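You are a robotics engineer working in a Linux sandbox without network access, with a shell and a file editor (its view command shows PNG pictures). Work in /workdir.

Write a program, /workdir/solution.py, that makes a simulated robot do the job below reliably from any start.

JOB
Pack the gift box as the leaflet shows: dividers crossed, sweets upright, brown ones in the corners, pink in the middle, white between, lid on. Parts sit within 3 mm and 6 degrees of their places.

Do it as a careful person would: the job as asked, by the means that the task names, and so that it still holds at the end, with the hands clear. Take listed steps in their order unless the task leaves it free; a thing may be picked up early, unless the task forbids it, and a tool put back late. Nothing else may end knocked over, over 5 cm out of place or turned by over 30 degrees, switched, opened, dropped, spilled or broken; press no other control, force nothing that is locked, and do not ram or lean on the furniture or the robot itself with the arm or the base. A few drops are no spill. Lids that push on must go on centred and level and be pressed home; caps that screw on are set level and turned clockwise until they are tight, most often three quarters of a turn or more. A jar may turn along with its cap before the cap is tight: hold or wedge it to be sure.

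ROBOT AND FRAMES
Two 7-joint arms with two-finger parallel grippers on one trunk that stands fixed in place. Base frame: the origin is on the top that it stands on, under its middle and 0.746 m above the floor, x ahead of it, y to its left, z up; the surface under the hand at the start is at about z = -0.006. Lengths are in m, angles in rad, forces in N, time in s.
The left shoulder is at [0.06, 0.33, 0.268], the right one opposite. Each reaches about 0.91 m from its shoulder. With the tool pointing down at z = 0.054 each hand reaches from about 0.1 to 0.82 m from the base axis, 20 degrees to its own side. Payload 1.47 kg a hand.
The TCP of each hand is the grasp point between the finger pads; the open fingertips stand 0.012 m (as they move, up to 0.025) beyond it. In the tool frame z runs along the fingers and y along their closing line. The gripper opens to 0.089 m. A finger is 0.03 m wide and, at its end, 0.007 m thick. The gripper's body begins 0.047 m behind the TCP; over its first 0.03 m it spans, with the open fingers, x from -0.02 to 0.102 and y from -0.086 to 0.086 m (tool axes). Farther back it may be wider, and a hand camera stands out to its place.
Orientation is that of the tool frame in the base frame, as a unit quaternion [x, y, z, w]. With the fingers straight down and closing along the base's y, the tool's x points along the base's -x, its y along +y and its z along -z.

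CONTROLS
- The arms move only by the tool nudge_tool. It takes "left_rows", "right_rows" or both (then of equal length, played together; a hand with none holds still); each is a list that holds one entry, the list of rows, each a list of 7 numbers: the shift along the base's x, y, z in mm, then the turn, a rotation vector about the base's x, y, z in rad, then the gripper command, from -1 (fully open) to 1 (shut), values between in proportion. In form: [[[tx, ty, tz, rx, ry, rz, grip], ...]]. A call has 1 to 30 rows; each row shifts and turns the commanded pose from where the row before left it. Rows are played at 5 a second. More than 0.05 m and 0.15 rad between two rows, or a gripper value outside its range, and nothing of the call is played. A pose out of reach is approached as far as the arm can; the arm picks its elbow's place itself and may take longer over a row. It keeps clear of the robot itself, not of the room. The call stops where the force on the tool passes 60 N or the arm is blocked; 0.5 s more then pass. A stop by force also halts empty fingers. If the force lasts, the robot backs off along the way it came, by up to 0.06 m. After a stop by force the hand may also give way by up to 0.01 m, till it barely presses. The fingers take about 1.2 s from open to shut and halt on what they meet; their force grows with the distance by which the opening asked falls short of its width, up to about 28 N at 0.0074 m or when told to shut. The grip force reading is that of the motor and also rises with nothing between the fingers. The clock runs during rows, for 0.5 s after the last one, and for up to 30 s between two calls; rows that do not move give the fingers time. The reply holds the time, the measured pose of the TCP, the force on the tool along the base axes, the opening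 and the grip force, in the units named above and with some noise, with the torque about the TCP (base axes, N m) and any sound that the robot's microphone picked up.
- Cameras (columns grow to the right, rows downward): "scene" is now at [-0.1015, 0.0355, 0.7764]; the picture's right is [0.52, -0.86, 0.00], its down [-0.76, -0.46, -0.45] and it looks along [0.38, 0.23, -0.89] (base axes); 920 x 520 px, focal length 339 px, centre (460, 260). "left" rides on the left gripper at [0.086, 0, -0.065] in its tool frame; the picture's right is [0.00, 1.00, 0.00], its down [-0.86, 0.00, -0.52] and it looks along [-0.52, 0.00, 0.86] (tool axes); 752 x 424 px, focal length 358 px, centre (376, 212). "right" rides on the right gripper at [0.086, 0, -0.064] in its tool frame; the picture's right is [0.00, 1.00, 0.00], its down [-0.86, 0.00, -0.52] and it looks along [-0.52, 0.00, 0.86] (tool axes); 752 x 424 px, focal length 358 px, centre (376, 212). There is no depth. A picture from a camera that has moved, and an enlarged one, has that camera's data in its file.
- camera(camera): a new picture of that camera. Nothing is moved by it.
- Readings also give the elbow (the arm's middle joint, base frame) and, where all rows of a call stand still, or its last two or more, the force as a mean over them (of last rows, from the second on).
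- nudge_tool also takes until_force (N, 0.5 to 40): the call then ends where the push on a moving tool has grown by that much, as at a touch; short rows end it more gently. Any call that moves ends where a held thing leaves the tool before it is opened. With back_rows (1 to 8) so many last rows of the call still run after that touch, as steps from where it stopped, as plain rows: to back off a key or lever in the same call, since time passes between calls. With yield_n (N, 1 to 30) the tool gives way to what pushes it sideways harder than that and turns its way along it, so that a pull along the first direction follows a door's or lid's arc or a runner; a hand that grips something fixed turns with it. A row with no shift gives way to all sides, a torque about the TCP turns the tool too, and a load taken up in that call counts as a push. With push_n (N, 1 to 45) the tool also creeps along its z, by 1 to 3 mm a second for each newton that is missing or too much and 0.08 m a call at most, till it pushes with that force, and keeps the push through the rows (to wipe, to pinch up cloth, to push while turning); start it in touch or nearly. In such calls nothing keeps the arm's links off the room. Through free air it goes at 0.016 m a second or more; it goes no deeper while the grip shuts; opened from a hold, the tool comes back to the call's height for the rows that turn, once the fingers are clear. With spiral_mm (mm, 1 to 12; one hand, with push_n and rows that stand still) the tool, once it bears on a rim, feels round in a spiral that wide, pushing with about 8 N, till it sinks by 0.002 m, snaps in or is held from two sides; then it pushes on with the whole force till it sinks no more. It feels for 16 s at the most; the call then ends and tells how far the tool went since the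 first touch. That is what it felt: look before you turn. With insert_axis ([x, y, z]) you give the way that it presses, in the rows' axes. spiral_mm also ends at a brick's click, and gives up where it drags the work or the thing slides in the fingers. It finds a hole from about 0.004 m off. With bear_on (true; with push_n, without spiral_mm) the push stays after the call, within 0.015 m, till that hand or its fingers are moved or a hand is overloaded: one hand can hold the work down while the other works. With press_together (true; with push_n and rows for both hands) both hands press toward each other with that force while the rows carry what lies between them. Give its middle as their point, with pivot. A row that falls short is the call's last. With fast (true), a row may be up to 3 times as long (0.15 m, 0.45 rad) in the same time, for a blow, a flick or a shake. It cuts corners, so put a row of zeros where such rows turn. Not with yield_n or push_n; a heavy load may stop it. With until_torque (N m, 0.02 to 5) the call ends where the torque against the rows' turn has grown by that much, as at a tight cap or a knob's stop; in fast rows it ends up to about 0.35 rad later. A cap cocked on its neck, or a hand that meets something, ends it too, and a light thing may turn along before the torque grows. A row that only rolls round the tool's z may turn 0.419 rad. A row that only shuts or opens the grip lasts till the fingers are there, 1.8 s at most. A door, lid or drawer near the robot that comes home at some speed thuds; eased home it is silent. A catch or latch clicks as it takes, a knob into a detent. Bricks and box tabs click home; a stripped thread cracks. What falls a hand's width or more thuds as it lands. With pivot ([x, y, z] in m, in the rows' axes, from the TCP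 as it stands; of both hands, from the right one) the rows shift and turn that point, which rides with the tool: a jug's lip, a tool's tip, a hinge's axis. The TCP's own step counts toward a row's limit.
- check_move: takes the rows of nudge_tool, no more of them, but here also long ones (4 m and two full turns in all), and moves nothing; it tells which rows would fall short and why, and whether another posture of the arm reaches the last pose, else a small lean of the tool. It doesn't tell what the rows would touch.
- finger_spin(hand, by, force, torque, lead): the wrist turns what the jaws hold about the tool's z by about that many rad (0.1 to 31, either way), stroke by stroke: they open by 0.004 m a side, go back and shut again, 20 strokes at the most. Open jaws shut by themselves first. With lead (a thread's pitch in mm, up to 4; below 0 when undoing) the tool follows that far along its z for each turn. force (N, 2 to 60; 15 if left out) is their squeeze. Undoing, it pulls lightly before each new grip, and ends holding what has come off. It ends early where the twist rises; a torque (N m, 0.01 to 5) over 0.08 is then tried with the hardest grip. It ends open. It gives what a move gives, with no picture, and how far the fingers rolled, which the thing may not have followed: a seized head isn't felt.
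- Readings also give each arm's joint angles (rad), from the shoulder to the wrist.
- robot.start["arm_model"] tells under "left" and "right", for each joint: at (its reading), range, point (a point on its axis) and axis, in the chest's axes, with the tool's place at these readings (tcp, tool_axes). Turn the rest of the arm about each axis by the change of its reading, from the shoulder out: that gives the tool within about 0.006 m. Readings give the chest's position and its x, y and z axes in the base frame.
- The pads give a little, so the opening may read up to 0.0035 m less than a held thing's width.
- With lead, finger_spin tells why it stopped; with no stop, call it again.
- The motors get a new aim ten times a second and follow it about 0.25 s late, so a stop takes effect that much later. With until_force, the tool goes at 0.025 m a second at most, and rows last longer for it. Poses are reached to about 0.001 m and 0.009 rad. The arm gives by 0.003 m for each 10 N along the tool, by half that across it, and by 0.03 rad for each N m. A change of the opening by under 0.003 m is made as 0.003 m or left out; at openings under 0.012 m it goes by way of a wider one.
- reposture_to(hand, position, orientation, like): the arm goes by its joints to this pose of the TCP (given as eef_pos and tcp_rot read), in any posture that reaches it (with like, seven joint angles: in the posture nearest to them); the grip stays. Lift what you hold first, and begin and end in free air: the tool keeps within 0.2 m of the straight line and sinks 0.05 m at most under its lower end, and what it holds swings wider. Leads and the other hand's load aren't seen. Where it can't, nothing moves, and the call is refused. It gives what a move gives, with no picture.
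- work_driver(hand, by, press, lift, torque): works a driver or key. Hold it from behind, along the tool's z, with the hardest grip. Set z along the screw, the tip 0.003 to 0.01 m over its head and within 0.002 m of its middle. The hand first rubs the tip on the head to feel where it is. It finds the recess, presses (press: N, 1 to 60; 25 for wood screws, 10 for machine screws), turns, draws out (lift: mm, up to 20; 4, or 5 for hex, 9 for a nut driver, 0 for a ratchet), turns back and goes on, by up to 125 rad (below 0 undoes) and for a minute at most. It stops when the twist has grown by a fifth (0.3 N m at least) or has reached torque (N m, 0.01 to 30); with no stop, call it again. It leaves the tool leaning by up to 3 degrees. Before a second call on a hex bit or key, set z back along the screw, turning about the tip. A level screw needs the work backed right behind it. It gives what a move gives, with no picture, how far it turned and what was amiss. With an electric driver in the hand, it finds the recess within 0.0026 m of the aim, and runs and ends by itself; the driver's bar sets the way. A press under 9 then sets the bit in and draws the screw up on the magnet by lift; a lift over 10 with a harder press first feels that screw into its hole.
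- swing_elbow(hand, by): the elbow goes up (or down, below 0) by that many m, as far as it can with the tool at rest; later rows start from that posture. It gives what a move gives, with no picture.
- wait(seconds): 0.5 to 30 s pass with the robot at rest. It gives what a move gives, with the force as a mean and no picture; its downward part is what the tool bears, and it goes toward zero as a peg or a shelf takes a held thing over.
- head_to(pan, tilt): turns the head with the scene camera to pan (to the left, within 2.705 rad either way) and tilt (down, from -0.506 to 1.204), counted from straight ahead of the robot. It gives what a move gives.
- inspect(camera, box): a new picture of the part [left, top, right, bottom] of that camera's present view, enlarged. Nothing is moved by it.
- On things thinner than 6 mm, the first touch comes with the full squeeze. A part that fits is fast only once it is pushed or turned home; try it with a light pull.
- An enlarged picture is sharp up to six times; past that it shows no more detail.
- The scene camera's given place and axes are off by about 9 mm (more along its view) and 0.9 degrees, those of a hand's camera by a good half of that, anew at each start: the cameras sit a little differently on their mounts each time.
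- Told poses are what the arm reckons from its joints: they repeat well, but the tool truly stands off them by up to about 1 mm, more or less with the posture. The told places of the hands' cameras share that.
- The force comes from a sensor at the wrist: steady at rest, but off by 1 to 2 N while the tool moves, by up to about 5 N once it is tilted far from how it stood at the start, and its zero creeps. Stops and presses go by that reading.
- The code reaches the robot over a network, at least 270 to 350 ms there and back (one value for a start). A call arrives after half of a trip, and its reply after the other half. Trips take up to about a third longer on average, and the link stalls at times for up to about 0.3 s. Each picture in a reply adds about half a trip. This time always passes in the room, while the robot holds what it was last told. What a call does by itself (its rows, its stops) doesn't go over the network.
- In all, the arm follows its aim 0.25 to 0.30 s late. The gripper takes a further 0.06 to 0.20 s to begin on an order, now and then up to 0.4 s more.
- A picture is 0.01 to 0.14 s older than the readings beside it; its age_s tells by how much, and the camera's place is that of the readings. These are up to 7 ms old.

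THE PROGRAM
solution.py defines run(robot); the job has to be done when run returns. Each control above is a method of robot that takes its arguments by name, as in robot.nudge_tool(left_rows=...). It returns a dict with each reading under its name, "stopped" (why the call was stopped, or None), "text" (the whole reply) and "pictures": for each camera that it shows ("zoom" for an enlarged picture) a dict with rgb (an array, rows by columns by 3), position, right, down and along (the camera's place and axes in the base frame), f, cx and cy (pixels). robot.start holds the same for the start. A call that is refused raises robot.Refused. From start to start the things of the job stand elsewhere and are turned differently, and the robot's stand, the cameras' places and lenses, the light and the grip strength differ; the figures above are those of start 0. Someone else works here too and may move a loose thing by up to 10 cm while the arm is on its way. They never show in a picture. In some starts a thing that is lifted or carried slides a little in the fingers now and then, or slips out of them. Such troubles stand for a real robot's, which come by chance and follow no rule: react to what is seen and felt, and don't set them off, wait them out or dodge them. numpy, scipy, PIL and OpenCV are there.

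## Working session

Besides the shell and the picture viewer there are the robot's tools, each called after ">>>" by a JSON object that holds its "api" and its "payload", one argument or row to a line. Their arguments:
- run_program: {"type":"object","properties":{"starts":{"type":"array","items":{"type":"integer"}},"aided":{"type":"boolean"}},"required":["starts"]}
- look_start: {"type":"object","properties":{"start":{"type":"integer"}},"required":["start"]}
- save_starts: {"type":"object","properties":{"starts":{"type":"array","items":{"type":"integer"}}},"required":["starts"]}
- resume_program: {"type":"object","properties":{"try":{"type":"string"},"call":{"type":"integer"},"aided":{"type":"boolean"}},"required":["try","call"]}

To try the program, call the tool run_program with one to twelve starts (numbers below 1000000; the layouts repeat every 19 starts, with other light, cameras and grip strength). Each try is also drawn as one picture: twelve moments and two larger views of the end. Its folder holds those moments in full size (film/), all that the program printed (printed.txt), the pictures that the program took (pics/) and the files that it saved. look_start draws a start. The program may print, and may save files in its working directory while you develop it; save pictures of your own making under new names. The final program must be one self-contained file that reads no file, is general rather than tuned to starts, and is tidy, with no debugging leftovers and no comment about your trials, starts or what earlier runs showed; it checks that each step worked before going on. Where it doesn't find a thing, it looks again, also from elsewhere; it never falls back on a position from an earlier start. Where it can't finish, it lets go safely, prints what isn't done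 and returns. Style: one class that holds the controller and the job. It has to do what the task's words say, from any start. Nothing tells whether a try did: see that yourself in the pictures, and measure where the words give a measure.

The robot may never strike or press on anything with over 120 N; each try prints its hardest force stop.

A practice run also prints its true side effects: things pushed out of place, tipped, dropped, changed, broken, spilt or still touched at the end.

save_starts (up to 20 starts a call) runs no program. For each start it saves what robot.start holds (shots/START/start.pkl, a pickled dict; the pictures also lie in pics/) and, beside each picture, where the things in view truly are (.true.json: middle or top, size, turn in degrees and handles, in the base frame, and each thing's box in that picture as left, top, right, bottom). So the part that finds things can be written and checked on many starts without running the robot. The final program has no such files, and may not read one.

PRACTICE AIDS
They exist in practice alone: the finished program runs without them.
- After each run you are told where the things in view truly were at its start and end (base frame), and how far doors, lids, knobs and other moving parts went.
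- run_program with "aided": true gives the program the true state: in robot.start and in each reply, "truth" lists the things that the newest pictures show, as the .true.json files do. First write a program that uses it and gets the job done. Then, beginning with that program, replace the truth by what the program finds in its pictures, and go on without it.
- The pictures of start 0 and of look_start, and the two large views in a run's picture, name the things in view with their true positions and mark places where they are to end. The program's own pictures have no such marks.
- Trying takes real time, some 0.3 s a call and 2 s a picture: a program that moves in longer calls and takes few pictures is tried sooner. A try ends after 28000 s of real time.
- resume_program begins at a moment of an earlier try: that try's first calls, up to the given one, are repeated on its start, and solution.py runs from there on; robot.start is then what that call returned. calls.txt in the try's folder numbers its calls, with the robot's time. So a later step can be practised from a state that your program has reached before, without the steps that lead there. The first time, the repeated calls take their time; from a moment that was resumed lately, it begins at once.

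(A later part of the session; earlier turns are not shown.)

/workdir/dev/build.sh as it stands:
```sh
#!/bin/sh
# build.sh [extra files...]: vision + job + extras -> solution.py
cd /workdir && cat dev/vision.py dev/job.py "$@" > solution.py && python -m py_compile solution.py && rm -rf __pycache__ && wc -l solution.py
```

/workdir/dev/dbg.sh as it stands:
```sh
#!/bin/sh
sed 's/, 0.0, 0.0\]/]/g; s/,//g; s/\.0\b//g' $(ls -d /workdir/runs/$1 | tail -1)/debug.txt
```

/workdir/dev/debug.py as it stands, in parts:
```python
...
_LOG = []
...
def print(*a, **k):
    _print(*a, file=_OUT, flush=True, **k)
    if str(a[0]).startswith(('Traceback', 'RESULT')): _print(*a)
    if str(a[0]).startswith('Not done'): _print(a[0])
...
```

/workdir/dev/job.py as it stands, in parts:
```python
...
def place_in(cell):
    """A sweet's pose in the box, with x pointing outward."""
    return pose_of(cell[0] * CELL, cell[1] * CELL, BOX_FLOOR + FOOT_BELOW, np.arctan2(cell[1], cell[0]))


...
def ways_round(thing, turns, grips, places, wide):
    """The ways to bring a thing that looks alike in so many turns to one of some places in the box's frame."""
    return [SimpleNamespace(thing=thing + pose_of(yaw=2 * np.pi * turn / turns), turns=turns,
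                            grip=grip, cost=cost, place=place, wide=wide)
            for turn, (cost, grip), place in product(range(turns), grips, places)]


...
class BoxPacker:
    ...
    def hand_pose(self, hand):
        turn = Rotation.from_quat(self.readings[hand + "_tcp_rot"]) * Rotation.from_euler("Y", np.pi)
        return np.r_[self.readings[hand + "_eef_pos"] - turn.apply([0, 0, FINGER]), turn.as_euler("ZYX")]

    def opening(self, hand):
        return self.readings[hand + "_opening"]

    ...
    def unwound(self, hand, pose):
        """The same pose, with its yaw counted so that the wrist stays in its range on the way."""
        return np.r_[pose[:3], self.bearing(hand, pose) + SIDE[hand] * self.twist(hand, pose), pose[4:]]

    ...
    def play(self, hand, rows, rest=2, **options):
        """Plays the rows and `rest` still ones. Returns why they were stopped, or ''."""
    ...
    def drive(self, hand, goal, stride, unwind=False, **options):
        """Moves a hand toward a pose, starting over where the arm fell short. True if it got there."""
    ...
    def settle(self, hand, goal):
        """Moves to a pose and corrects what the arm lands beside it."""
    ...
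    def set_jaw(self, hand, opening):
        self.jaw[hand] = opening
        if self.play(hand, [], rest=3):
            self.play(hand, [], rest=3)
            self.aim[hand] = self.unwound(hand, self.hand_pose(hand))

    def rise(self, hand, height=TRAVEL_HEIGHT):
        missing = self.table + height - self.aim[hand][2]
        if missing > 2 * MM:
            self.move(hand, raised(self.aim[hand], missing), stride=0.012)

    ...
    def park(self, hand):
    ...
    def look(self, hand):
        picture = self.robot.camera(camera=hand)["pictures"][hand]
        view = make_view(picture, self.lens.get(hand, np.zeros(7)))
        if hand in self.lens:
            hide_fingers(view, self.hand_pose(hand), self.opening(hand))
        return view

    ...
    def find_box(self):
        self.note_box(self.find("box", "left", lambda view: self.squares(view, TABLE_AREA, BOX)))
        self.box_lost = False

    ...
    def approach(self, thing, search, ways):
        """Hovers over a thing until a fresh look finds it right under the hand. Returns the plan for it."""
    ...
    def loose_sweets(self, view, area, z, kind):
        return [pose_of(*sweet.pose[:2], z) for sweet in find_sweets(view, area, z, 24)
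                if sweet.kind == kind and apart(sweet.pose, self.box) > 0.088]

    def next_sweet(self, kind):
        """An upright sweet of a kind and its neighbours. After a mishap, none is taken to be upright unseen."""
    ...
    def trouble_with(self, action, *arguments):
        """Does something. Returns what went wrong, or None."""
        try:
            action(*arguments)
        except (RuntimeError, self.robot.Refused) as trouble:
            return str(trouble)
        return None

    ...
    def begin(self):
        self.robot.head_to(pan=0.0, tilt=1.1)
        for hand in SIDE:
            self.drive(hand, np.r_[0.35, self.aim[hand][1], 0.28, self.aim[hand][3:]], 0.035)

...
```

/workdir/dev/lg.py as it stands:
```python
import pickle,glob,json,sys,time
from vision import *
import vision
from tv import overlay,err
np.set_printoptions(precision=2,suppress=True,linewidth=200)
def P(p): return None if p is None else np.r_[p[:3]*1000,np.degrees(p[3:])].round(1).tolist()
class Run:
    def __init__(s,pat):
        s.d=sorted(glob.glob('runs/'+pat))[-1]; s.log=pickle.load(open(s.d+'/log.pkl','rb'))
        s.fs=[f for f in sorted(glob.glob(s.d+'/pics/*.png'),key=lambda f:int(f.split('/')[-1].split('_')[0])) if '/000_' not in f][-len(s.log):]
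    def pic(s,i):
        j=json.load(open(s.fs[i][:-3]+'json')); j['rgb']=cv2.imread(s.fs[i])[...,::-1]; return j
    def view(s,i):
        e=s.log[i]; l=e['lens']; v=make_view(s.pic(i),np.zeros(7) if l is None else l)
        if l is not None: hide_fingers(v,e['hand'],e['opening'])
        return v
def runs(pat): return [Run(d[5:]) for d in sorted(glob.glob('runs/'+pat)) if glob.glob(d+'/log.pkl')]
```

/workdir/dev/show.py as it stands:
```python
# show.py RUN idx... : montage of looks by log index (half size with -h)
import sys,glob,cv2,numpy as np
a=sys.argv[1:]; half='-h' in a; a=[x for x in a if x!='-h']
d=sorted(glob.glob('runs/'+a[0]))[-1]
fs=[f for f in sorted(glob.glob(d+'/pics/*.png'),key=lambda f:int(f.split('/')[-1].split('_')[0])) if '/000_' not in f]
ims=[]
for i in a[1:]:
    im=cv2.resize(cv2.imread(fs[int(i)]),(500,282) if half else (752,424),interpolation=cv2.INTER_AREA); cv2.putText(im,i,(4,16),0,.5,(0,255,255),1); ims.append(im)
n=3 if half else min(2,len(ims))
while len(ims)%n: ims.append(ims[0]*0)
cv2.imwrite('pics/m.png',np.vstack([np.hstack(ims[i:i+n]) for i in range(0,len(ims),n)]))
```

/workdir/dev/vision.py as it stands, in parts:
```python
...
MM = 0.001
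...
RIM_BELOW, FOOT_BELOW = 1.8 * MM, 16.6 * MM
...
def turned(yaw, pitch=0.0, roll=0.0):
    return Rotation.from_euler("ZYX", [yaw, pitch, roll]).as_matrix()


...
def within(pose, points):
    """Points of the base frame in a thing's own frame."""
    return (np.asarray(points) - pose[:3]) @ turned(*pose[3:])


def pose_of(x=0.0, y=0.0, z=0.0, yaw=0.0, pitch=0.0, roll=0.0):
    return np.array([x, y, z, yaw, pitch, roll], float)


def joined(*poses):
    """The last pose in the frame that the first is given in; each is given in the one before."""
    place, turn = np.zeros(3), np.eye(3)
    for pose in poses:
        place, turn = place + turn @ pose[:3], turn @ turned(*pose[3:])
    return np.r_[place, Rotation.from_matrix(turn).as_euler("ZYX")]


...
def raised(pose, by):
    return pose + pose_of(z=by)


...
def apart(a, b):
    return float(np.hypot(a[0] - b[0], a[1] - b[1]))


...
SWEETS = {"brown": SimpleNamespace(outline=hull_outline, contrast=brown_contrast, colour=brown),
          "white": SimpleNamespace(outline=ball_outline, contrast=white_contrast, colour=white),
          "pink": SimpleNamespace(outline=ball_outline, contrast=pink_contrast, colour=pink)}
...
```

```bash
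cd /workdir && dev/dbg.sh 061_start70 | grep -v -E '^    (settle)|measure_box' | awk '/>> pack_sweet \[\(-1 -1/{p=1} p' | cut -c1-240 | head -72 | grep -v -E '>> (take|line_up|recover|free)|look_at|examine$'; cat dev/tf.py
```

```text
>> pack_sweet [(-1 -1)] call 872 t 1701.8
   look 226 call 875 scene sightings
>> stand_up [] call 875 t 1710
  examined ('brown' [328.3 -337.6 17.8 0] 0.71 0) ('choc' [0.329 -0.338 0.015] 0)
  plan left [328.3 -337.6 17.8 210] [-9 0 -5.5 180] [-48 -48 20.6 -135]
   look 231 call 887 left approach
  plan left [328.7 -337.2 17.8 210] [-9 0 -5.5 180] [-48 -48 20.6 -135]
   look 232 call 890 left approach
    jaw 27 -> 31.5/10.3
   look 233 call 900 left line_up
    fit measure_held brown [-10.9 0.1 5.8 179.9] d [-1.5 0.1 0 0] 0.86
   look 234 call 905 left line_up
    fit measure_held brown [-11.2 0.3 5.8 179.9] d [-0.4 0.2 0 0] 0.8
    jaw 36 -> 35.5/0.2
    jaw 24.5 -> 24.8/0
    jaw 32 -> 31.5/0.1
   look 235 call 915 left pack_sweet
>> centre_sweet [(-1 -1)] call 915 t 1787.4
    fit offset brown [-46.8 -51.1 20.6 -135] d [1.2 -3.1 0 0] 0.65
  examined ('brown' [301.2 -119.4 16.9 0] 0.63 6) ('choc' [0.302 -0.119 0.015] 0)
  plan left [300.1 -119.7 15.8 -128.7] [-9 0 6.6 180] [-48 -48 20.6 -135]
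>> draw_to_middle [(-1 -1)] call 922 t 1795.5
   look 240 call 924 left draw_to_middle
    fit offset brown [-47 -50.8 20.6 -135] d [1 -2.8 0 0] 0.67
    jaw 22 -> 24/4.9
    jaw 37 -> 37.2/0.1
   look 241 call 935 left draw_to_middle
    fit offset brown [-50.8 -52.1 20.6 -135] d [-2.8 -4.1 0 0] 0.62
    jaw 22 -> 24/3.5
    jaw 37 -> 36.7/0
   look 242 call 944 left draw_to_middle
    fit offset brown [-50.3 -51.2 20.6 -135] d [-2.3 -3.2 0 0] 0.58
    jaw 22 -> 24.5/6.7
    jaw 37 -> 36.7/0
RESULT trouble pack_sweet [(-1 -1)] call 952 it does not stay in the middle of its cell
   TRUTH divi 0.5 z4; divi 0.5 z4; divi 0.5 z4 t180; divi 0.5 z4 t180; choc 0.8 z4; choc 0.8 z4; choc 8.9 z4; choc 1.9 z4; coco 2 z4; coco 2.4 z4; coco 1.1 z4; coco 0.3 z4; stra 1 z3 t1
>> pack_sweet [(-1 -1)] call 953 t 1853.5
>> check_sweets [] call 953 t 1853.5
>> stand_up [] call 955 t 1855.6
  examined ('brown' [306.7 -112.2 16.9 0] 0.72 7) ('choc' [0.307 -0.112 0.015] 0)
>> shift_sweet [] call 966 t 1880.2
  plan right [306.7 -112.2 16.9 315] [0 0 5.5 0] [-45.2 -269.1 22.6 -51.5]
    jaw 27 -> 26.5/0.1
    jaw 24 -> 24.5/1.9
    jaw 21 -> 24.5/6.9
   STOPPED call 978 stopped in row 5 (right hand): the held thing left the tool; the commanded pose is now the measured one
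RESULT trouble pack_sweet [(-1 -1)] call 979 it slipped out of the fingers
    jaw 37 -> 37.2/0.1
   TRUTH divi 0.2 z4; divi 0.2 z4; divi 0.2 z4 t180; divi 1.2 z4 t180; choc 0.5 z4; choc 0.9 z4; choc 8.9 z4; choc 1.7 z4; coco 3.2 z4; coco 2.6 z4; coco 0.9 z4; coco 1.1 z4; stra 1 z3 t1
>> pack_sweet [(-1 -1)] call 980 t 1907
>> check_sweets [] call 980 t 1907
from lg import *
K=dict(cho='brown',coc='white',str='pink')
for r in runs('05[6-9]_*'):
    z=r.log[-1]['table']+.021
    T=list({tuple(np.round(t['centre'],2)):t for e in r.log for t in e['truth'] if t['name'].endswith('sweet')}.values())
    for i in range(0,len(r.log),4):
        h=r.log[i]['hand']; t=min(T,key=lambda t:apart(t['centre'],h)); c=np.array(t['centre'])
        W=[r.view(i),r.view(i+2)]; Z=[balanced_like(W[0],r.view(i+1)),balanced_like(W[1],r.view(i+3))]
        t0=time.time(); S=sweet_spots(W[0],(*h[:2],.1),z); g=min(S,key=lambda s:apart(s,h),default=None)
        if g is None or apart(g,h)>.025: print('NO SPOT',end=' '); g=pose_of(*h[:2],z)
        s=recognise(Z,g)
        fa=[(p[:2]*1000).astype(int) for p in S if min(apart(p,t['centre']) for t in T)>.02]
        if s is None: print(r.d[14:],i,'NONE',t['name'],t['tilt']); continue
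        bad=s.kind!=K[t['name'][:3]] or abs(np.degrees(s.pose[4])-t['tilt'])>18
        print(r.d[14:],i,'%s%s%d>%s%d spot %d %s %.2f %.1fs'%('!!' if bad else '',t['name'][:3],t['tilt'],s.kind[0],np.degrees(s.pose[4]),apart(g,c)*1000,((s.pose[:3]-c)*1000).round().astype(int),s.share,time.time()-t0),*fa)
for r in runs('055_*')+runs('048_*')[:4]:
    i=[i for i,e in enumerate(r.log) if e['cam']=='scene'][-1]; z=r.log[-1]['table']+.021
    T=list({tuple(np.round(t['centre'],2)):t for e in r.log[i:] for t in e['truth'] if t['name'].endswith('sweet')}.values())
    def rep(S,T,tol): return 'missed %s false %s'%([(t['name'][:3],t['tilt']) for t in T if min([apart(p,t['centre']) for p in S]+[1])>tol],[(p[:2]*1000).astype(int).tolist() for p in S if min(apart(p,t['centre']) for t in TT)>tol])
    TT=T; b=r.log[-1]['box']; ins=lambda p:abs(within(b,p[:3])[:2]).max()<.075
    print(r.d[5:],'HEAD',rep([p for p in sweet_spots(r.view(i),TABLE_AREA,z) if not ins(p)],[t for t in T if not ins(np.array(t['centre']))],.032),
          *['| '+rep([p for p in sweet_spots(r.view(k),(*b[:2],.12),z) if ins(p)],[t for t in T if ins(np.array(t['centre']))],.02) for k in (-3,-2,-1) if '055' in r.d])
```

```bash
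cd /workdir && dev/dbg.sh 061_start2 | grep -v -E '^    (settle)|measure_box' | awk '/>> pack_sweet \[\(0 0/{p=1} p' | cut -c1-240 | head -42 | grep -v -E '>> (take|line_up|recover|free)|look_at|examine$'; grep -h "left the tool" runs/061*/debug.txt | wc -l
```

```text
>> pack_sweet [(0 0)] call 275 t 621.6
   look 45 call 278 scene sightings
  plan left [418.3 -169.2 16.4 0] [-0 0 -2.1 0] [0 0 20.6 0]
   look 46 call 282 left approach
  plan left [408.8 -157.8 16.4 0] [-0 0 -2.1 0] [0 0 20.6 0]
   look 47 call 285 left approach
    jaw 26 -> 28.5/8.3
   look 48 call 294 left line_up
    fit measure_held pink [2 -1.2 1.8 0.1] d [1.6 -1.2 0 0] 0.67
   look 49 call 296 left line_up
    fit measure_held pink [1.2 -1.3 1.8 0.1] d [-0.8 -0.2 0 0] 0.66
    jaw 36 -> 35.9/0
    jaw 26.5 -> 26.6/0
    jaw 32 -> 31.8/0.1
   look 50 call 304 left pack_sweet
>> centre_sweet [(0 0)] call 304 t 678.9
    fit offset pink [0.1 3.6 20.6 0] d [0.1 3.6 0 0] 1
  examined ('pink' [276.1 128.8 17.2 0] 0.43 1) ('stra' [0.276 0.129 0.015] 0)
  plan left [277.1 125.2 16.1 -163.2] [-0 0 6.6 180] [0 0 20.6 192.8]
>> draw_to_middle [(0 0)] call 311 t 688.4
   look 55 call 313 left draw_to_middle
    fit offset pink [0.3 3.7 20.6 0] d [0.3 3.7 0 0] 1
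    jaw 26 -> 25.9/0.1
    jaw 37 -> 37.4/0.1
   look 56 call 325 left draw_to_middle
    fit offset pink [0.8 2.9 20.6 0] d [0.8 2.9 0 0] 1
    jaw 26 -> 25.9/0
    jaw 37 -> 37.4/0
   look 57 call 339 left draw_to_middle
    fit offset pink [0.7 2.7 20.6 0] d [0.7 2.7 0 0] 0.98
    jaw 26 -> 25.9/0
    jaw 37 -> 37.4/0
RESULT trouble pack_sweet [(0 0)] call 345 it does not stay in the middle of its cell
   TRUTH divi 0.7 z4; divi 0.3 z4; divi 1.3 z4 t180; divi 1 z4 t180; stra 3 z4
>> pack_sweet [(0 0)] call 346 t 750.7
11
```

```bash
cd /workdir && python dev/show.py 061_start70 240 242 237 239
```

```text
(no output)
```

View /workdir/pics/m.png

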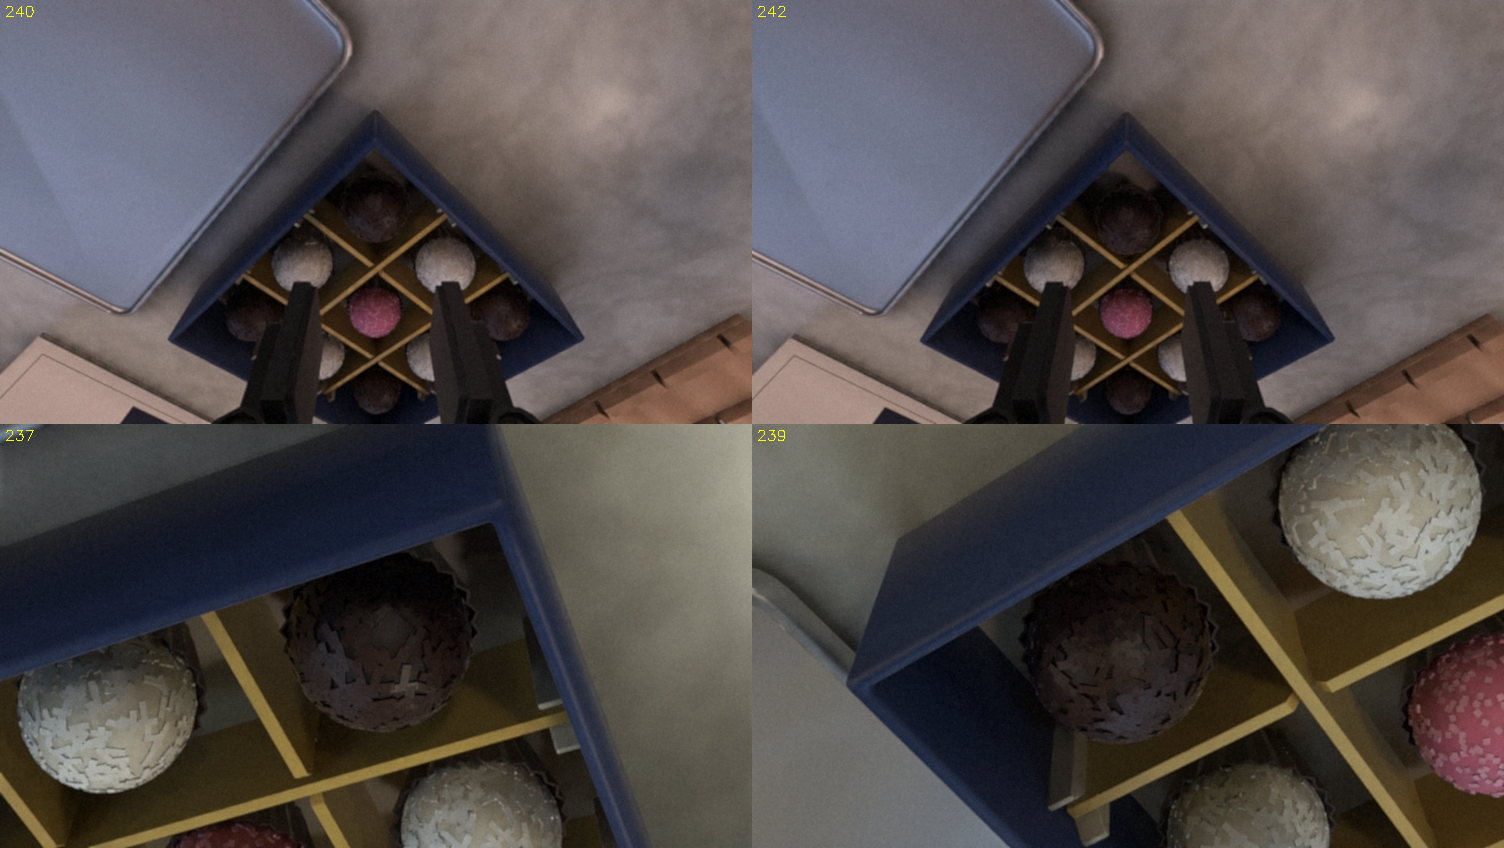

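```bash
cd /workdir && cat > dev/to.py <<'E'
# offset accuracy in wide views
from lg import *
K=dict(cho='brown',coc='white',str='pink')
def items(pats):
    for pat in pats:
        for r in runs(pat):
            for i,e in enumerate(r.log):
                if e['where'] in('pack_sweet','draw_to_middle','look_at') and e['truth'] and not e['zoom']:
                    b=[t for t in e['truth'] if t['name']=='gift box']
                    F=[f for f in e.get('fits',[])]
                    B=[f for f in F if f[0]=='BOX']
                    if not b or not B: continue
                    for f in F:
                        if f[0] in SWEETS and abs(f[1][2]-.0206)<1e-5:
                            w=joined(B[-1][2],f[1]); T=[t for t in e['truth'] if t['name'].endswith('sweet')]
                            t=min(T,key=lambda t:apart(t['centre'],w),default=None)
                            if t and apart(t['centre'],w)<.012: yield r,i,e,f,B[-1][2],b[0],t
if __name__=='__main__':
    E={}
    for r,i,e,f,B,b,t in items(sys.argv[1:]):
        tb=pose_of(*b['centre'][:2],0,B[3]); d=(f[2][:2]-within(tb,t['centre'])[:2])*1000
        c=f[3][:2]-f[1][:2]; c=c/np.linalg.norm(c)
        E.setdefault((f[0],e['where']),[]).append((np.hypot(*d),d@c,r.d[9:],i))
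    for k,v in sorted(E.items()):
        a=np.array([x[:2] for x in v]); print(k,len(v),'rms %.2f bias to cam %.2f'%(np.sqrt((a[:,0]**2).mean()),a[:,1].mean()),[(round(x[0],1),x[2][5:],x[3]) for x in sorted(v)[::-1][:4]])
E
python dev/to.py '061_*' | sed 's/np.float64//g'; python - <<'E'
import pickle
L=pickle.load(open('/workdir/runs/061_start3/log.pkl','rb'))
print([t for t in L[-1]['truth']][:2])
E
```

```text
('brown', 'draw_to_middle') 47 rms 2.68 bias to cam -0.19 [((12.8), '70', 242), ((8.8), '70', 241), ((4.9), '70', 240), ((2.7), '6', 139)]
('brown', 'look_at') 42 rms 1.10 bias to cam -0.54 [((2.2), '4', 131), ((1.9), '2', 204), ((1.8), '4', 131), ((1.6), '4', 147)]
('brown', 'pack_sweet') 48 rms 1.46 bias to cam -0.42 [((5.0), '70', 235), ((4.5), '70', 203), ((2.5), '14', 117), ((2.4), '5', 71)]
('pink', 'draw_to_middle') 23 rms 0.67 bias to cam -0.20 [((1.1), '70', 123), ((1.0), '2', 82), ((0.9), '3', 83), ((0.9), '70', 122)]
('pink', 'look_at') 12 rms 0.57 bias to cam 0.02 [((0.8), '2', 204), ((0.7), '0', 78), ((0.7), '4', 92), ((0.7), '4', 131)]
('pink', 'pack_sweet') 13 rms 0.70 bias to cam -0.30 [((1.5), '5', 38), ((1.0), '2', 77), ((0.8), '14', 55), ((0.7), '70', 117)]
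('white', 'draw_to_middle') 47 rms 0.67 bias to cam -0.07 [((1.5), '5', 64), ((1.2), '6', 152), ((1.1), '32', 120), ((1.0), '70', 139)]
('white', 'look_at') 49 rms 0.70 bias to cam -0.33 [((1.3), '32', 124), ((1.2), '0', 78), ((1.1), '2', 204), ((1.1), '52', 89)]
('white', 'pack_sweet') 49 rms 0.69 bias to cam -0.10 [((1.7), '5', 49), ((1.6), '5', 59), ((1.4), '5', 54), ((1.0), '5', 44)]
[{'name': 'gift box', 'centre': [0.366, 0.001, 0.018], 'size': [0.15, 0.15, 0.04], 'yaw': 101.0, 'tilt': 0, 'foot_top_z': [-0.002, 0.038]}, {'name': 'gold divider', 'centre': [0.342, -0.004, 0.013], 'size': [0.142, 0.002, 0.022], 'yaw': -79.0, 'tilt': 0, 'foot_top_z': [0.002, 0.024]}]
```

```bash
cd /workdir && cat > dev/to2.py <<'E'
from to import *
S={}
for r,i,e,f,B,b,t in items(sys.argv[1:]):
    if e['where']=='look_at': continue
    tb=pose_of(*b['centre'][:2],0,B[3]); o=(within(tb,t['centre'])[:2] if f[0]=='brown' else f[2][:2])-f[1][:2]
    hy=e['hand'][3]-B[3]; o=(turned(-hy)@np.r_[o,0])[:2]*1000
    S.setdefault(r.d[14:],[]).append(('| '+f[0][0]+e['cam'][0].upper() if e['where']=='pack_sweet' else '>')+'%.1f,%.1f'%tuple(o))
for k,v in S.items():
    v=[x for j,x in enumerate(v) if not (x[0]=='>' and v[j-1][0]=='|')]
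    print(k,' '.join(v))
E
python dev/to2.py '061_*'
```

```text
0 | pR-0.4,0.7 | wL0.1,-0.0 | wR1.7,0.0 | wR-0.4,0.4 | wR0.8,-0.1 | bL-0.5,-0.9 | bR0.5,0.6 | bR-0.6,0.7 | bL1.3,0.3
14 | pR1.1,2.4 >0.5,1.8 | wR0.7,-1.0 | wR1.9,0.8 >0.1,0.3 | wR-0.7,1.4 | wR-0.3,0.5 | bL-1.0,-1.4 >-1.8,-0.7 | bR-0.2,-0.2 | bR1.6,0.4 >-1.2,0.1 | bL0.4,0.6 >-0.5,-0.5 >-0.5,1.7 >0.1,-0.2 >-1.2,0.1 >-0.3,0.2 >0.7,-1.8
16 | pL0.9,-0.7 | wL0.1,-1.2 | wL1.0,-0.8 | wL0.2,0.4 | wL-1.9,-2.2 >0.5,-0.4 | bL-0.1,-1.4 | bR1.3,0.1 | bR0.1,-0.3 | bL0.1,1.2
2 | pL0.1,3.6 >1.5,2.7 >1.3,2.4 | pR0.2,-2.3 >-0.2,-2.1 >-0.2,-1.7 | wR-0.3,4.6 >-0.1,3.5 >-0.3,3.4 | wR0.0,0.7 | wR0.6,-2.4 >-0.3,-1.0 | wR0.3,0.4 | wR-0.4,0.6 | bL0.5,0.3 | bR0.9,-0.3 | bR1.3,0.8 | bL0.9,-0.5
28 | wR0.3,1.3 | wR0.4,0.2 | wR0.2,0.5 | wR0.0,-0.2 | bL0.2,-0.6 | bR0.2,1.8 | bR0.1,1.8 | bL2.9,1.2 >0.3,-0.2 >0.2,1.9 >-0.7,1.5 >0.1,0.3 >-0.5,0.3 >1.0,0.8 >0.1,1.6 >0.1,0.5 >0.6,0.2
3 | pR0.1,-0.8 | wR0.2,0.6 | wL1.0,0.8 | wL-0.2,0.5 | wR0.8,0.8 | bL-0.2,-0.2 | bR0.5,1.9 | bR0.3,-1.3 | bL1.6,0.1 >1.0,0.1 >0.5,-0.4 >0.3,0.5 >0.4,-1.2 >-0.1,1.3 >0.3,-0.2
32 | pR1.4,-0.1 | wR1.5,0.1 | wR-0.9,0.3 | wR-1.1,1.3 | wR0.5,0.2 | bL-0.3,0.1 | bR-0.5,-0.8 | bR0.4,-0.6 | bL0.4,1.4 >0.6,0.7 >-0.9,-0.1 >0.6,-0.7 >0.9,-0.4 >0.0,-1.7 >-0.2,-0.8 >-1.2,0.2 >-0.2,-0.1
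4 | pR-1.7,0.4 | wR-0.2,0.6 | wR0.4,-0.3 | wR-1.7,-0.8 | wR0.0,-0.5 >-0.2,-0.1 >-0.4,0.5 >-2.1,0.6 >1.0,2.0 >1.0,1.3 >0.8,-0.7 >0.0,-0.0 | bL0.5,-1.8 | bL2.9,-0.1 >-0.1,0.0 | bR1.7,1.2 | bL1.3,-0.5
5 | pR-0.6,1.1 | wR-1.2,0.8 | wR-1.2,-0.6 | wR-0.7,-0.1 | wR-2.3,-0.4 >0.0,-0.3 | bL-1.3,0.8 | bR-0.9,0.2 | bR-0.6,1.2 | bL-0.1,-0.9 >0.6,-0.5 >1.6,-0.7 >0.2,1.9 >-0.2,0.5 >-0.5,0.1
52 | pR-0.5,2.8 >0.0,0.7 | wR-0.4,-0.2 | wR1.5,-1.0 | wR0.7,-0.4 | wR0.3,0.9 | bL1.5,1.5 >-1.3,-0.1 | bR0.5,0.6 | bR-1.2,-1.3 | bL1.2,1.6
6 | pR0.9,1.4 | wR-1.5,2.1 >-0.1,-0.2 | wR1.0,1.7 | wR0.9,2.0 >0.1,-0.1 >1.1,1.6 >-0.3,0.7 | wR1.5,0.7 | bL2.0,0.5 >-0.8,-0.3 | bR0.3,-0.6 | bR2.8,-2.0 >0.1,-0.5 | bL1.6,-0.3 >-0.6,-0.3 >-2.8,-0.3 >-0.2,1.5 >-0.4,-0.8 >0.8,-1.7 >0.9,2.0 >1.3,-1.3 >1.3,-1.3 >1.2,-0.8 >-0.4,0.4 >1.1,-0.7 >-0.5,0.6
70 | pR-2.4,1.6 | pR-0.6,-3.0 >-0.9,-3.2 >-0.2,-1.3 | wR1.9,1.4 >0.8,-1.0 | wR3.2,0.5 >-0.1,-0.4 | wR1.0,0.0 | wR1.7,0.4 | bL1.9,0.8 >0.5,0.9 | bR1.0,0.6 >-1.1,0.3 | bR1.1,-0.1 >-1.7,0.2 | bL3.1,-0.6 >3.9,-0.1 >8.8,0.2
```

```bash
cd /workdir && dev/dbg.sh 061_start2 | grep -E 'lens'; dev/dbg.sh 061_start2 | awk '/>> pack_sweet \[\(0 1/{p=1} p' | cut -c1-200 | head -58 | grep -v -E '>> (take|line_up|recover|free)|^   look'; dev/dbg.sh 061_start28 | grep TRUTH | tail -10 | sed 's/ z4//g; s/ t180//g'
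```

```text
    lens [6.2 1.1 5.2 0.2 -0 -0.2] -0.0021 [273.8 124.4 -4.9 4.2] True
    lens [2.7 4.8 7.2 0.3 -0.5 -0.1] -0.0015 [274.1 124.4 -4.5 4.1] True
>> pack_sweet [(0 1)] call 452 t 972.7
>> stand_up [] call 455 t 981.8
  examined ('white' [327.9 -58.2 16.3 0] 0.63 7) ('coco' [0.328 -0.058 0.015] 0)
  plan right [327.9 -58.2 16.3 180] [-0 0 -5.5 180] [0 48 20.6 90]
  plan right [327.3 -58.6 16.3 180] [-0 0 -5.5 180] [0 48 20.6 90]
    settle [0.1 -0.4 -0.5 0.2 0.2 -0.1] jaw 44.4/0.1
    jaw 27 -> 31.1/13.2
    fit measure_held white [0.5 -0.6 6 -179.5] d [0.3 -0.6 0 0] 0.88
    fit measure_box BOX [277.3 120.1 -5.1 4.4] d [-0.7 -0.3 -0.5 0.2] 0.8
    settle [-0 -0.1 -0.5 -0 0 -0.3] jaw 31.1/13.2
    fit measure_held white [0.5 -0.5 6 -179.5] d [0 0.1 0 0] 0.71
    fit measure_box BOX [277.4 120.1 -4.9 4.4] d [0.1 0 -0.4 -0] 0.77
    settle [-0.4 0.2 0.2 -0 0.1 -0.2] jaw 31.1/13.5
    jaw 36 -> 36.3/0
    jaw 24.5 -> 24.4/0.4
    jaw 32 -> 32.6/0
>> centre_sweet [(0 1)] call 490 t 1043.6
    fit measure_box BOX [273.9 119.9 -5.1 5.1] d [-3.5 -0.2 -0.6 0.7] 0.82
    fit offset white [4.6 48.2 20.6 90] d [4.6 0.2 0 0] 0.83
  examined ('white' [274.4 168.6 16.6 0] 0.42 1) ('coco' [0.274 0.169 0.015] 0)
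  plan left [269.7 167.8 16.1 95.1] [-0 0 6.6 180] [0 48 20.6 90]
>> draw_to_middle [(0 1)] call 500 t 1065.4
    fit measure_box BOX [274.3 119.6 -4.5 4.9] d [0.3 -0.4 0.1 -0.2] 0.84
    fit offset white [4.6 47.7 20.6 90] d [4.6 -0.3 0 0] 0.83
    settle [-0.3 0.3 0.4 0 -0.1 0.1] jaw 37.4/0
    jaw 22 -> 24.4/7.6
    settle [-0.3 0.3 -0.2 0.2 -0.1 0.2] jaw 24.4/7.5
    jaw 37 -> 36.6/0.1
    fit measure_box BOX [271.2 118.9 -4.5 5.5] d [-3.1 -0.7 0 0.6] 0.84
    fit offset white [3.5 48.1 20.6 90] d [3.5 0.1 0 0] 0.8
    settle [0.4 0.1 -0.2 0 -0.1 0.1] jaw 36.6/0
    jaw 22 -> 24.4/5.7
    settle [0.4 -0.4 -0.3 0 -0.1 0.1] jaw 24.4/5.8
    jaw 37 -> 36.6/0
    fit measure_box BOX [269.1 118.5 -4.7 6] d [-2.1 -0.4 -0.2 0.5] 0.83
    fit offset white [3.4 48.3 20.6 90] d [3.4 0.3 0 0] 0.82
    settle [0 -0.1 -0.3 -0 -0.2 -0] jaw 36.6/0
    jaw 22 -> 24.8/7.8
    settle [-0.5 0.2 0 0.1 -0.2 -0] jaw 24.8/7.6
   TRUTH no truth
   TRUTH divi 0.6; divi 1; divi 0.6; divi 0.4; coco 2.4; stra 1
   TRUTH divi 0.6; divi 1; divi 0.6; divi 0.4; coco 1.2; coco 2.4; stra 1
   TRUTH divi 0.6; divi 1; divi 0.6; divi 0.4; coco 1.2; coco 1.2; coco 2.4; stra 1
   TRUTH divi 0.6; divi 1; divi 0.6; divi 0.4; coco 1.2; coco 0.3; coco 1.2; coco 2.4; stra 1
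   TRUTH divi 0.6; divi 1; divi 0.6; divi 1.1; choc 1.2; coco 1.2; coco 0.3; coco 1.2; coco 2.4; stra 1
   TRUTH divi 0.6; divi 1; divi 0.6; divi 1.1; choc 2.5; choc 1.2; coco 1.2; coco 0.3; coco 1.2; coco 2.4; stra 1
   TRUTH divi 0.6; divi 1; divi 0.6; divi 0.4; choc 2.5; choc 1.2; choc 1.1; coco 1.2; coco 0.3; coco 1.2; coco 2.4; stra 1
   TRUTH divi 0.6; divi 1; divi 0.6; divi 0.4; choc 2.5; choc 1.2; choc 0.4; choc 1.1; coco 1.2; coco 0.8; coco 1.2; coco 2.4; stra 1
   TRUTH divi 0.8; divi 0.3; divi 0.8; divi 0.3; choc 1.2; choc 0.8; choc 1; choc 1; coco 0.7; coco 0.7; coco 0.7; coco 1.5; stra 0; lid 1.4 z24
```

```bash
cd /workdir
ls runs | grep -E '^04[0-2]' | tr '\n' ' '; cat runs/042_start33/printed.txt | head -20; cat runs/042_start33/debug.txt | tail -30; wc -l dev/x*.py; grep -l pink dev/x*.py
```

```text
040_start3 040_start33 040_start37 040_start41 040_start47 040_start60 040_start79 041_start3 041_start33 041_start37 041_start41 041_start47 041_start60 041_start79 042_start3 042_start33 042_start37 042_start41 042_start47 042_start60 042_start79 RESULT 1 a27.5/3.8 a25.3/0.1! KICK 25.3/0.1!
>> find_box [] call 3 t 4.5
   look 0 call 6 scene survey
>> calibrate ['right'] call 6 t 14.3
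   look 1 call 9 right calibrate
   look 2 call 11 right calibrate
   look 3 call 15 right calibrate
    lens [-5.9, 2.2, 3.5, 0.5, -0.3, -0.4] -0.0025 [341.2, -9.2, -6.5, -4.8, 0.0, 0.0] 0.7988505747126436
>> find_sweet ['pink'] call 15 t 35.9
   look 4 call 18 scene survey
>> home_in [] call 18 t 46.5
   look 5 call 20 right home_in
   look 6 call 22 right home_in
T [(4, 44, 25.2)]
   look 7 call 27 right _main
   STOPPED call 29 stopped in row 3 (right hand): the held thing left the tool; the commanded pose is now the measured one
RESULT 1 a27.5/3.8 a25.3/0.1! KICK 25.3/0.1!
END t 76.0 calls 34
   1 dev/x1.py
  28 dev/x2.py
   5 dev/x3.py
  26 dev/x4.py
  11 dev/x5.py
  22 dev/x6.py
  22 dev/x7.py
  20 dev/x8.py
 135 total
dev/x4.py
dev/x6.py
dev/x7.py
dev/x8.py
```

```bash
cd /workdir && for r in 033 034 035 036 037 038 039 040 041 042; do for d in runs/${r}_*; do echo "$(basename $d) $(grep -h '^T ' $d/debug.txt) $(grep -h RESULT $d/debug.txt | tr '\n' ' ' | cut -c1-210)"; done; done; cat dev/x8.py
```

```text
033_start33  RESULT (-20, 14.5, 0, 0, [29.6, 26.6]) 30.1/0.7 35.2/0.0! 26.2/0.4 
034_start33  RESULT (-20, 14.5, 0, 0, [(28.8, 25.8)]) 30.4/0.1 25.9/0.0! 
035_start33  RESULT (-20, 9, 0, 0, [27.5]) 30.4/0.3! 27.5/0.2 
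036_start33  RESULT (-20, 9, 0, 0, [30.5, 27.5]) 33.3/0.9! 27.5/2.3 27.5/2.3 
037_start33  RESULT (-20, 18, 0, 0, [26]) 33.6/1.0! 26.2/0.1 
038_start33  RESULT (-20, 14.5, 0, 0, [22]) 23.7/5.3 23.7/4.9 
039_start33  RESULT (-20, 3, 0, 0, [28.5]) 28.8/2.9 28.8/2.6 
040_start3 T [(4, 44, 26.5)] RESULT 2 a28.8/3.6 a27.9/5.2 a28.5/4.1 
040_start33 T [(4, 44, 26.5)] RESULT 0 a29.1/1.2! KICK 29.1/1.2! 
040_start37 T [(4, 44, 26.5)] RESULT 0 a26.7/0.1! KICK 26.7/0.1! 
040_start41 T [(4, 44, 26.5)] RESULT 2 a28.9/3.6 a28.5/3.3 a28.1/2.9 
040_start47 T [(4, 44, 26.5)] RESULT 0 a26.8/0.1! KICK 26.8/0.1! 
040_start60 T [(4, 44, 26.5)] RESULT 2 a29.1/3.5 a28.8/4.6 a28.8/3.4 
040_start79 T [(4, 44, 26.5)] RESULT 2 a29.3/4.5 a29.3/4.8 a28.9/4.3 
041_start3 T [(14.5, 44, 23.6)] RESULT 2 a25.5/5.2 a25.5/4.8 a25.5/5.6 
041_start33 T [(14.5, 44, 23.6)] RESULT 0 a22.4/0.1 KICK 23.0/0.0! 
041_start37 T [(14.5, 44, 23.6)] RESULT 2 a24.8/3.2 a24.4/2.2 a24.4/2.8 
041_start41 T [(14.5, 44, 23.6)] RESULT 2 a25.5/4.3 a25.5/4.2 a24.4/3.3 
041_start47 T [(14.5, 44, 23.6)] RESULT 2 a25.2/3.8 a25.2/5.2 a25.2/4.2 
041_start60 T [(14.5, 44, 23.6)] RESULT 2 a26.0/5.5 a25.7/5.1 a26.0/5.0 
041_start79 T [(14.5, 44, 23.6)] RESULT 2 a25.8/5.5 a25.8/5.8 a25.8/5.1 
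042_start3 T [(4, 44, 25.2)] RESULT 2 a27.6/5.6 a26.7/5.1 a27.3/4.7 
042_start33 T [(4, 44, 25.2)] RESULT 1 a27.5/3.8 a25.3/0.1! KICK 25.3/0.1! 
042_start37 T [(4, 44, 25.2)] RESULT 1 a27.1/4.3 a26.7/3.1! KICK 26.7/3.1! 
042_start41 T [(4, 44, 25.2)] RESULT 2 a26.6/3.8 a27.8/4.1 a27.4/4.2 
042_start47 T [(4, 44, 25.2)] RESULT 1 a27.6/6.0 a25.6/0.0! KICK 25.6/0.0! 
042_start60 T [(4, 44, 25.2)] RESULT 2 a27.6/5.1 a27.9/4.0 a27.6/4.9 
042_start79 T [(4, 44, 25.2)] RESULT 2 a28.1/5.2 a27.4/4.4 a28.1/4.3 
import os
def _main(j):
    h = 'right'; start = '47' if j.aim[h][1] > -.3 else '33'
    e = [e for e in pickle.load(open('/workdir/runs/024_start%s/log.pkl' % start, 'rb')) if e['where'] == 'home_in'][-1]
    j.lens[h], j.table, j.box = e['lens'], e['table'], e['box']; j.jaw[h] = .044
    p = j.loose_sweets(j.look(h), (*j.aim[h][:2], .05), 'pink')[0]
    for n in range(99):
        try: os.mkdir('/tmp/var/%s_%d' % (start, n)); break
        except FileExistsError: pass
    yaw, tips, x, y, asks = VARIANTS[n]; p[3] = np.radians(yaw); out = []
    j.settle(h, joined(p, pose_of(x / 1000, y / 1000, tips / 1000 - FOOT_BELOW)))
    rd = lambda: '%.1f/%.1f%s' % (j.opening(h) * 1000, j.readings[h + '_grasp_force'], '!' if j.readings['stopped'] else '')
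    for ask in asks:
        if isinstance(ask, tuple):
            j.jaw[h] = ask[-1] / 1000; j.play(h, [[0] * 6 + [1 - 2 * a / 88.8] for a in ask], rest=2)
        else: j.set_jaw(h, ask / 1000)
        out.append(rd())
    j.play(h, [], rest=3); out.append(rd())
    print('RESULT', VARIANTS[n], *out)
    j.set_jaw(h, .05); j.park(h); j.robot.head_to(pan=2.7, tilt=-.5)
```

```bash
cd /workdir && cat > dev/p0.py <<'E'
def _to_pink(j):
    h = 'right'
    j.begin(); j.find_box()
    for _ in range(3):
        if j.trouble_with(j.calibrate, h) is None: break
        if j.box_lost: j.find_box()
    j.lens['left'] = np.zeros(7); st = j.strain; j.strain = lambda hand, p: st(hand, p) + 9 * (hand == 'left')
    for _ in range(3):
        try:
            sweet, _ = j.next_sweet('pink')
            plan = j.approach(sweet, lambda view, near: j.loose_sweets(view, (*near, 0.055), sweet[2], 'pink'),
                      lambda pose: ways_round(pose, 12, [(0, pose_of())], [place_in((0, 0))], 44 * MM)); break
        except RuntimeError: pass
    j.settle(h, raised(plan.thing, .02)); print('AT', j.robot.n, plan.thing.tolist(), j.table)
    return plan
def _rd(j, h='right'): return '%.1f/%.1f%s' % (j.opening(h) * 1000, j.readings[h + '_grasp_force'], '!' if j.readings['stopped'] else '')
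def _carry(j, p, out, h='right'):
    a = j.aim[h].copy()
    for dz in (.015, .05): j.drive(h, raised(a, dz), .004 if dz < .02 else .012); out.append(_rd(j))
    j.drive(h, a + pose_of(0, .1, .05), .035); j.robot.wait(seconds=15); j.drive(h, raised(a, .05), .035); out.append(_rd(j))
    j.drive(h, raised(a, .003), .008); out.append(_rd(j))
def _finish(j, h='right'):
    j.set_jaw(h, .04); j.rise(h); j.look(h)
    print('RESULT', [(t['size'], t['tilt']) for t in _LOG[-1]['truth'] or [] if t['name'][:4] == 'stra'])
    j.park(h); j.robot.head_to(pan=2.7, tilt=-.5)
E
cat > dev/p1.py <<'E'
def _main(j):
    h = 'right'; plan = _to_pink(j); p = plan.thing; out = []
    j.set_jaw(h, .037)
    j.settle(h, raised(p, .009 - FOOT_BELOW))
    r = j.robot.finger_spin(hand=h, by=-0.1, force=2.5, lead=-0.5); j.readings.update(r); out.append(_rd(j)); print('RESULT', r['text'][:330])
    j.aim[h] = j.unwound(h, j.hand_pose(h))
    j.readings.update(j.robot.wait(seconds=2)); out.append(_rd(j))
    j.jaw[h] = j.opening(h) - .001; j.play(h, [], rest=4); out.append(_rd(j))
    _carry(j, p, out); print('RESULT', *out); _finish(j)
E
dev/build.sh dev/debug.py dev/p0.py dev/p1.py
```

```text
1543 solution.py
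```

>>> {"api": "run_program", "payload": {
  "starts": [33,47,37,14],
  "aided": true
}}

```text
start 33: the program ran to its end; ended at 116 s after 45 calls; force stops 0; side effects: sweet strawberry1 broken; picture: runs/062_start33/film.png
truly, at the start (base frame, m): 
truly, at the end (base frame, m): 
RESULT time_s: 71.4
left_eef_pos: [0.1792, 0.6403, 0.2238]
left_tcp_rot: [0.842, -0.54, 0.001, 0.0]
left_ft_force: [-0.1, -0.1, 0.0]
left_mean force: [-0.04, -0.06, 0.03]
left_moment: [0.03, -0.01, 0.0]
left_opening: 0.089
left_grasp_force: 0.1
left_joint angles: [-0.71, -0.518, -0.438, 2.492, -0.232, 1.138, -2.136]
left_elbow: [-0.033
RESULT 21.8/0.1 21.8/0.0 21.8/0.0 21.8/0.0 21.8/0.1 21.8/0.1 21.8/0.1
RESULT []

start 47: the program ran to its end; ended at 126 s after 50 calls; force stops 0; side effects: sweet strawberry1 broken; picture: runs/062_start47/film.png
truly, at the start (base frame, m): 
truly, at the end (base frame, m): 
RESULT time_s: 80.9
left_eef_pos: [0.1797, 0.6399, 0.2252]
left_tcp_rot: [0.842, -0.539, 0.0, 0.0]
left_ft_force: [-0.1, -0.3, -0.3]
left_mean force: [-0.08, -0.29, -0.2]
left_moment: [0.05, -0.01, 0.0]
left_opening: 0.0888
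left_grasp_force: 0.0
left_joint angles: [-0.33, -0.658, -0.744, 2.471, -0.456, 1.222, -1.934]
left_elbow: [-0.09
RESULT 21.6/0.0 21.6/0.1 21.6/0.1 21.6/0.1 21.6/0.0 21.6/0.0 21.6/0.0
RESULT []

start 37: the program ran to its end; ended at 120 s after 46 calls; force stops 0; side effects: sweet strawberry1 broken; picture: runs/062_start37/film.png
truly, at the start (base frame, m): 
truly, at the end (base frame, m): 
RESULT time_s: 74.2
left_eef_pos: [0.18, 0.6399, 0.2246]
left_tcp_rot: [0.84, -0.543, -0.001, 0.0]
left_ft_force: [-0.5, 0.3, -0.3]
left_mean force: [-0.41, 0.32, -0.19]
left_moment: [-0.05, -0.08, 0.0]
left_opening: 0.0888
left_grasp_force: 0.1
left_joint angles: [-0.223, -0.719, -0.819, 2.464, -0.531, 1.262, -1.871]
left_elbow: [-0.1
RESULT 21.5/0.0 21.5/0.1 21.5/0.2 21.5/0.1 21.5/0.1 21.5/0.0 21.5/0.0
RESULT []

start 14: the program ran to its end; ended at 121 s after 48 calls; force stops 0; side effects: none; picture: runs/062_start14/film.png
truly, at the start (base frame, m): 
truly, at the end (base frame, m): 
RESULT time_s: 77.1
left_eef_pos: [0.179, 0.6401, 0.2243]
left_tcp_rot: [0.841, -0.54, 0.0, 0.001]
left_ft_force: [0.0, 0.0, 0.0]
left_mean force: [0.03, 0.04, -0.01]
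left_moment: [-0.02, 0.01, 0.01]
left_opening: 0.0888
left_grasp_force: 0.1
left_joint angles: [-0.503, -0.576, -0.611, 2.48, -0.346, 1.175, -2.037]
left_elbow: [-0.0629,
RESULT 41.9/0.1 41.9/0.0 41.9/0.1 41.9/0.1 41.9/0.0 41.9/0.0 41.9/0.1
RESULT []
```

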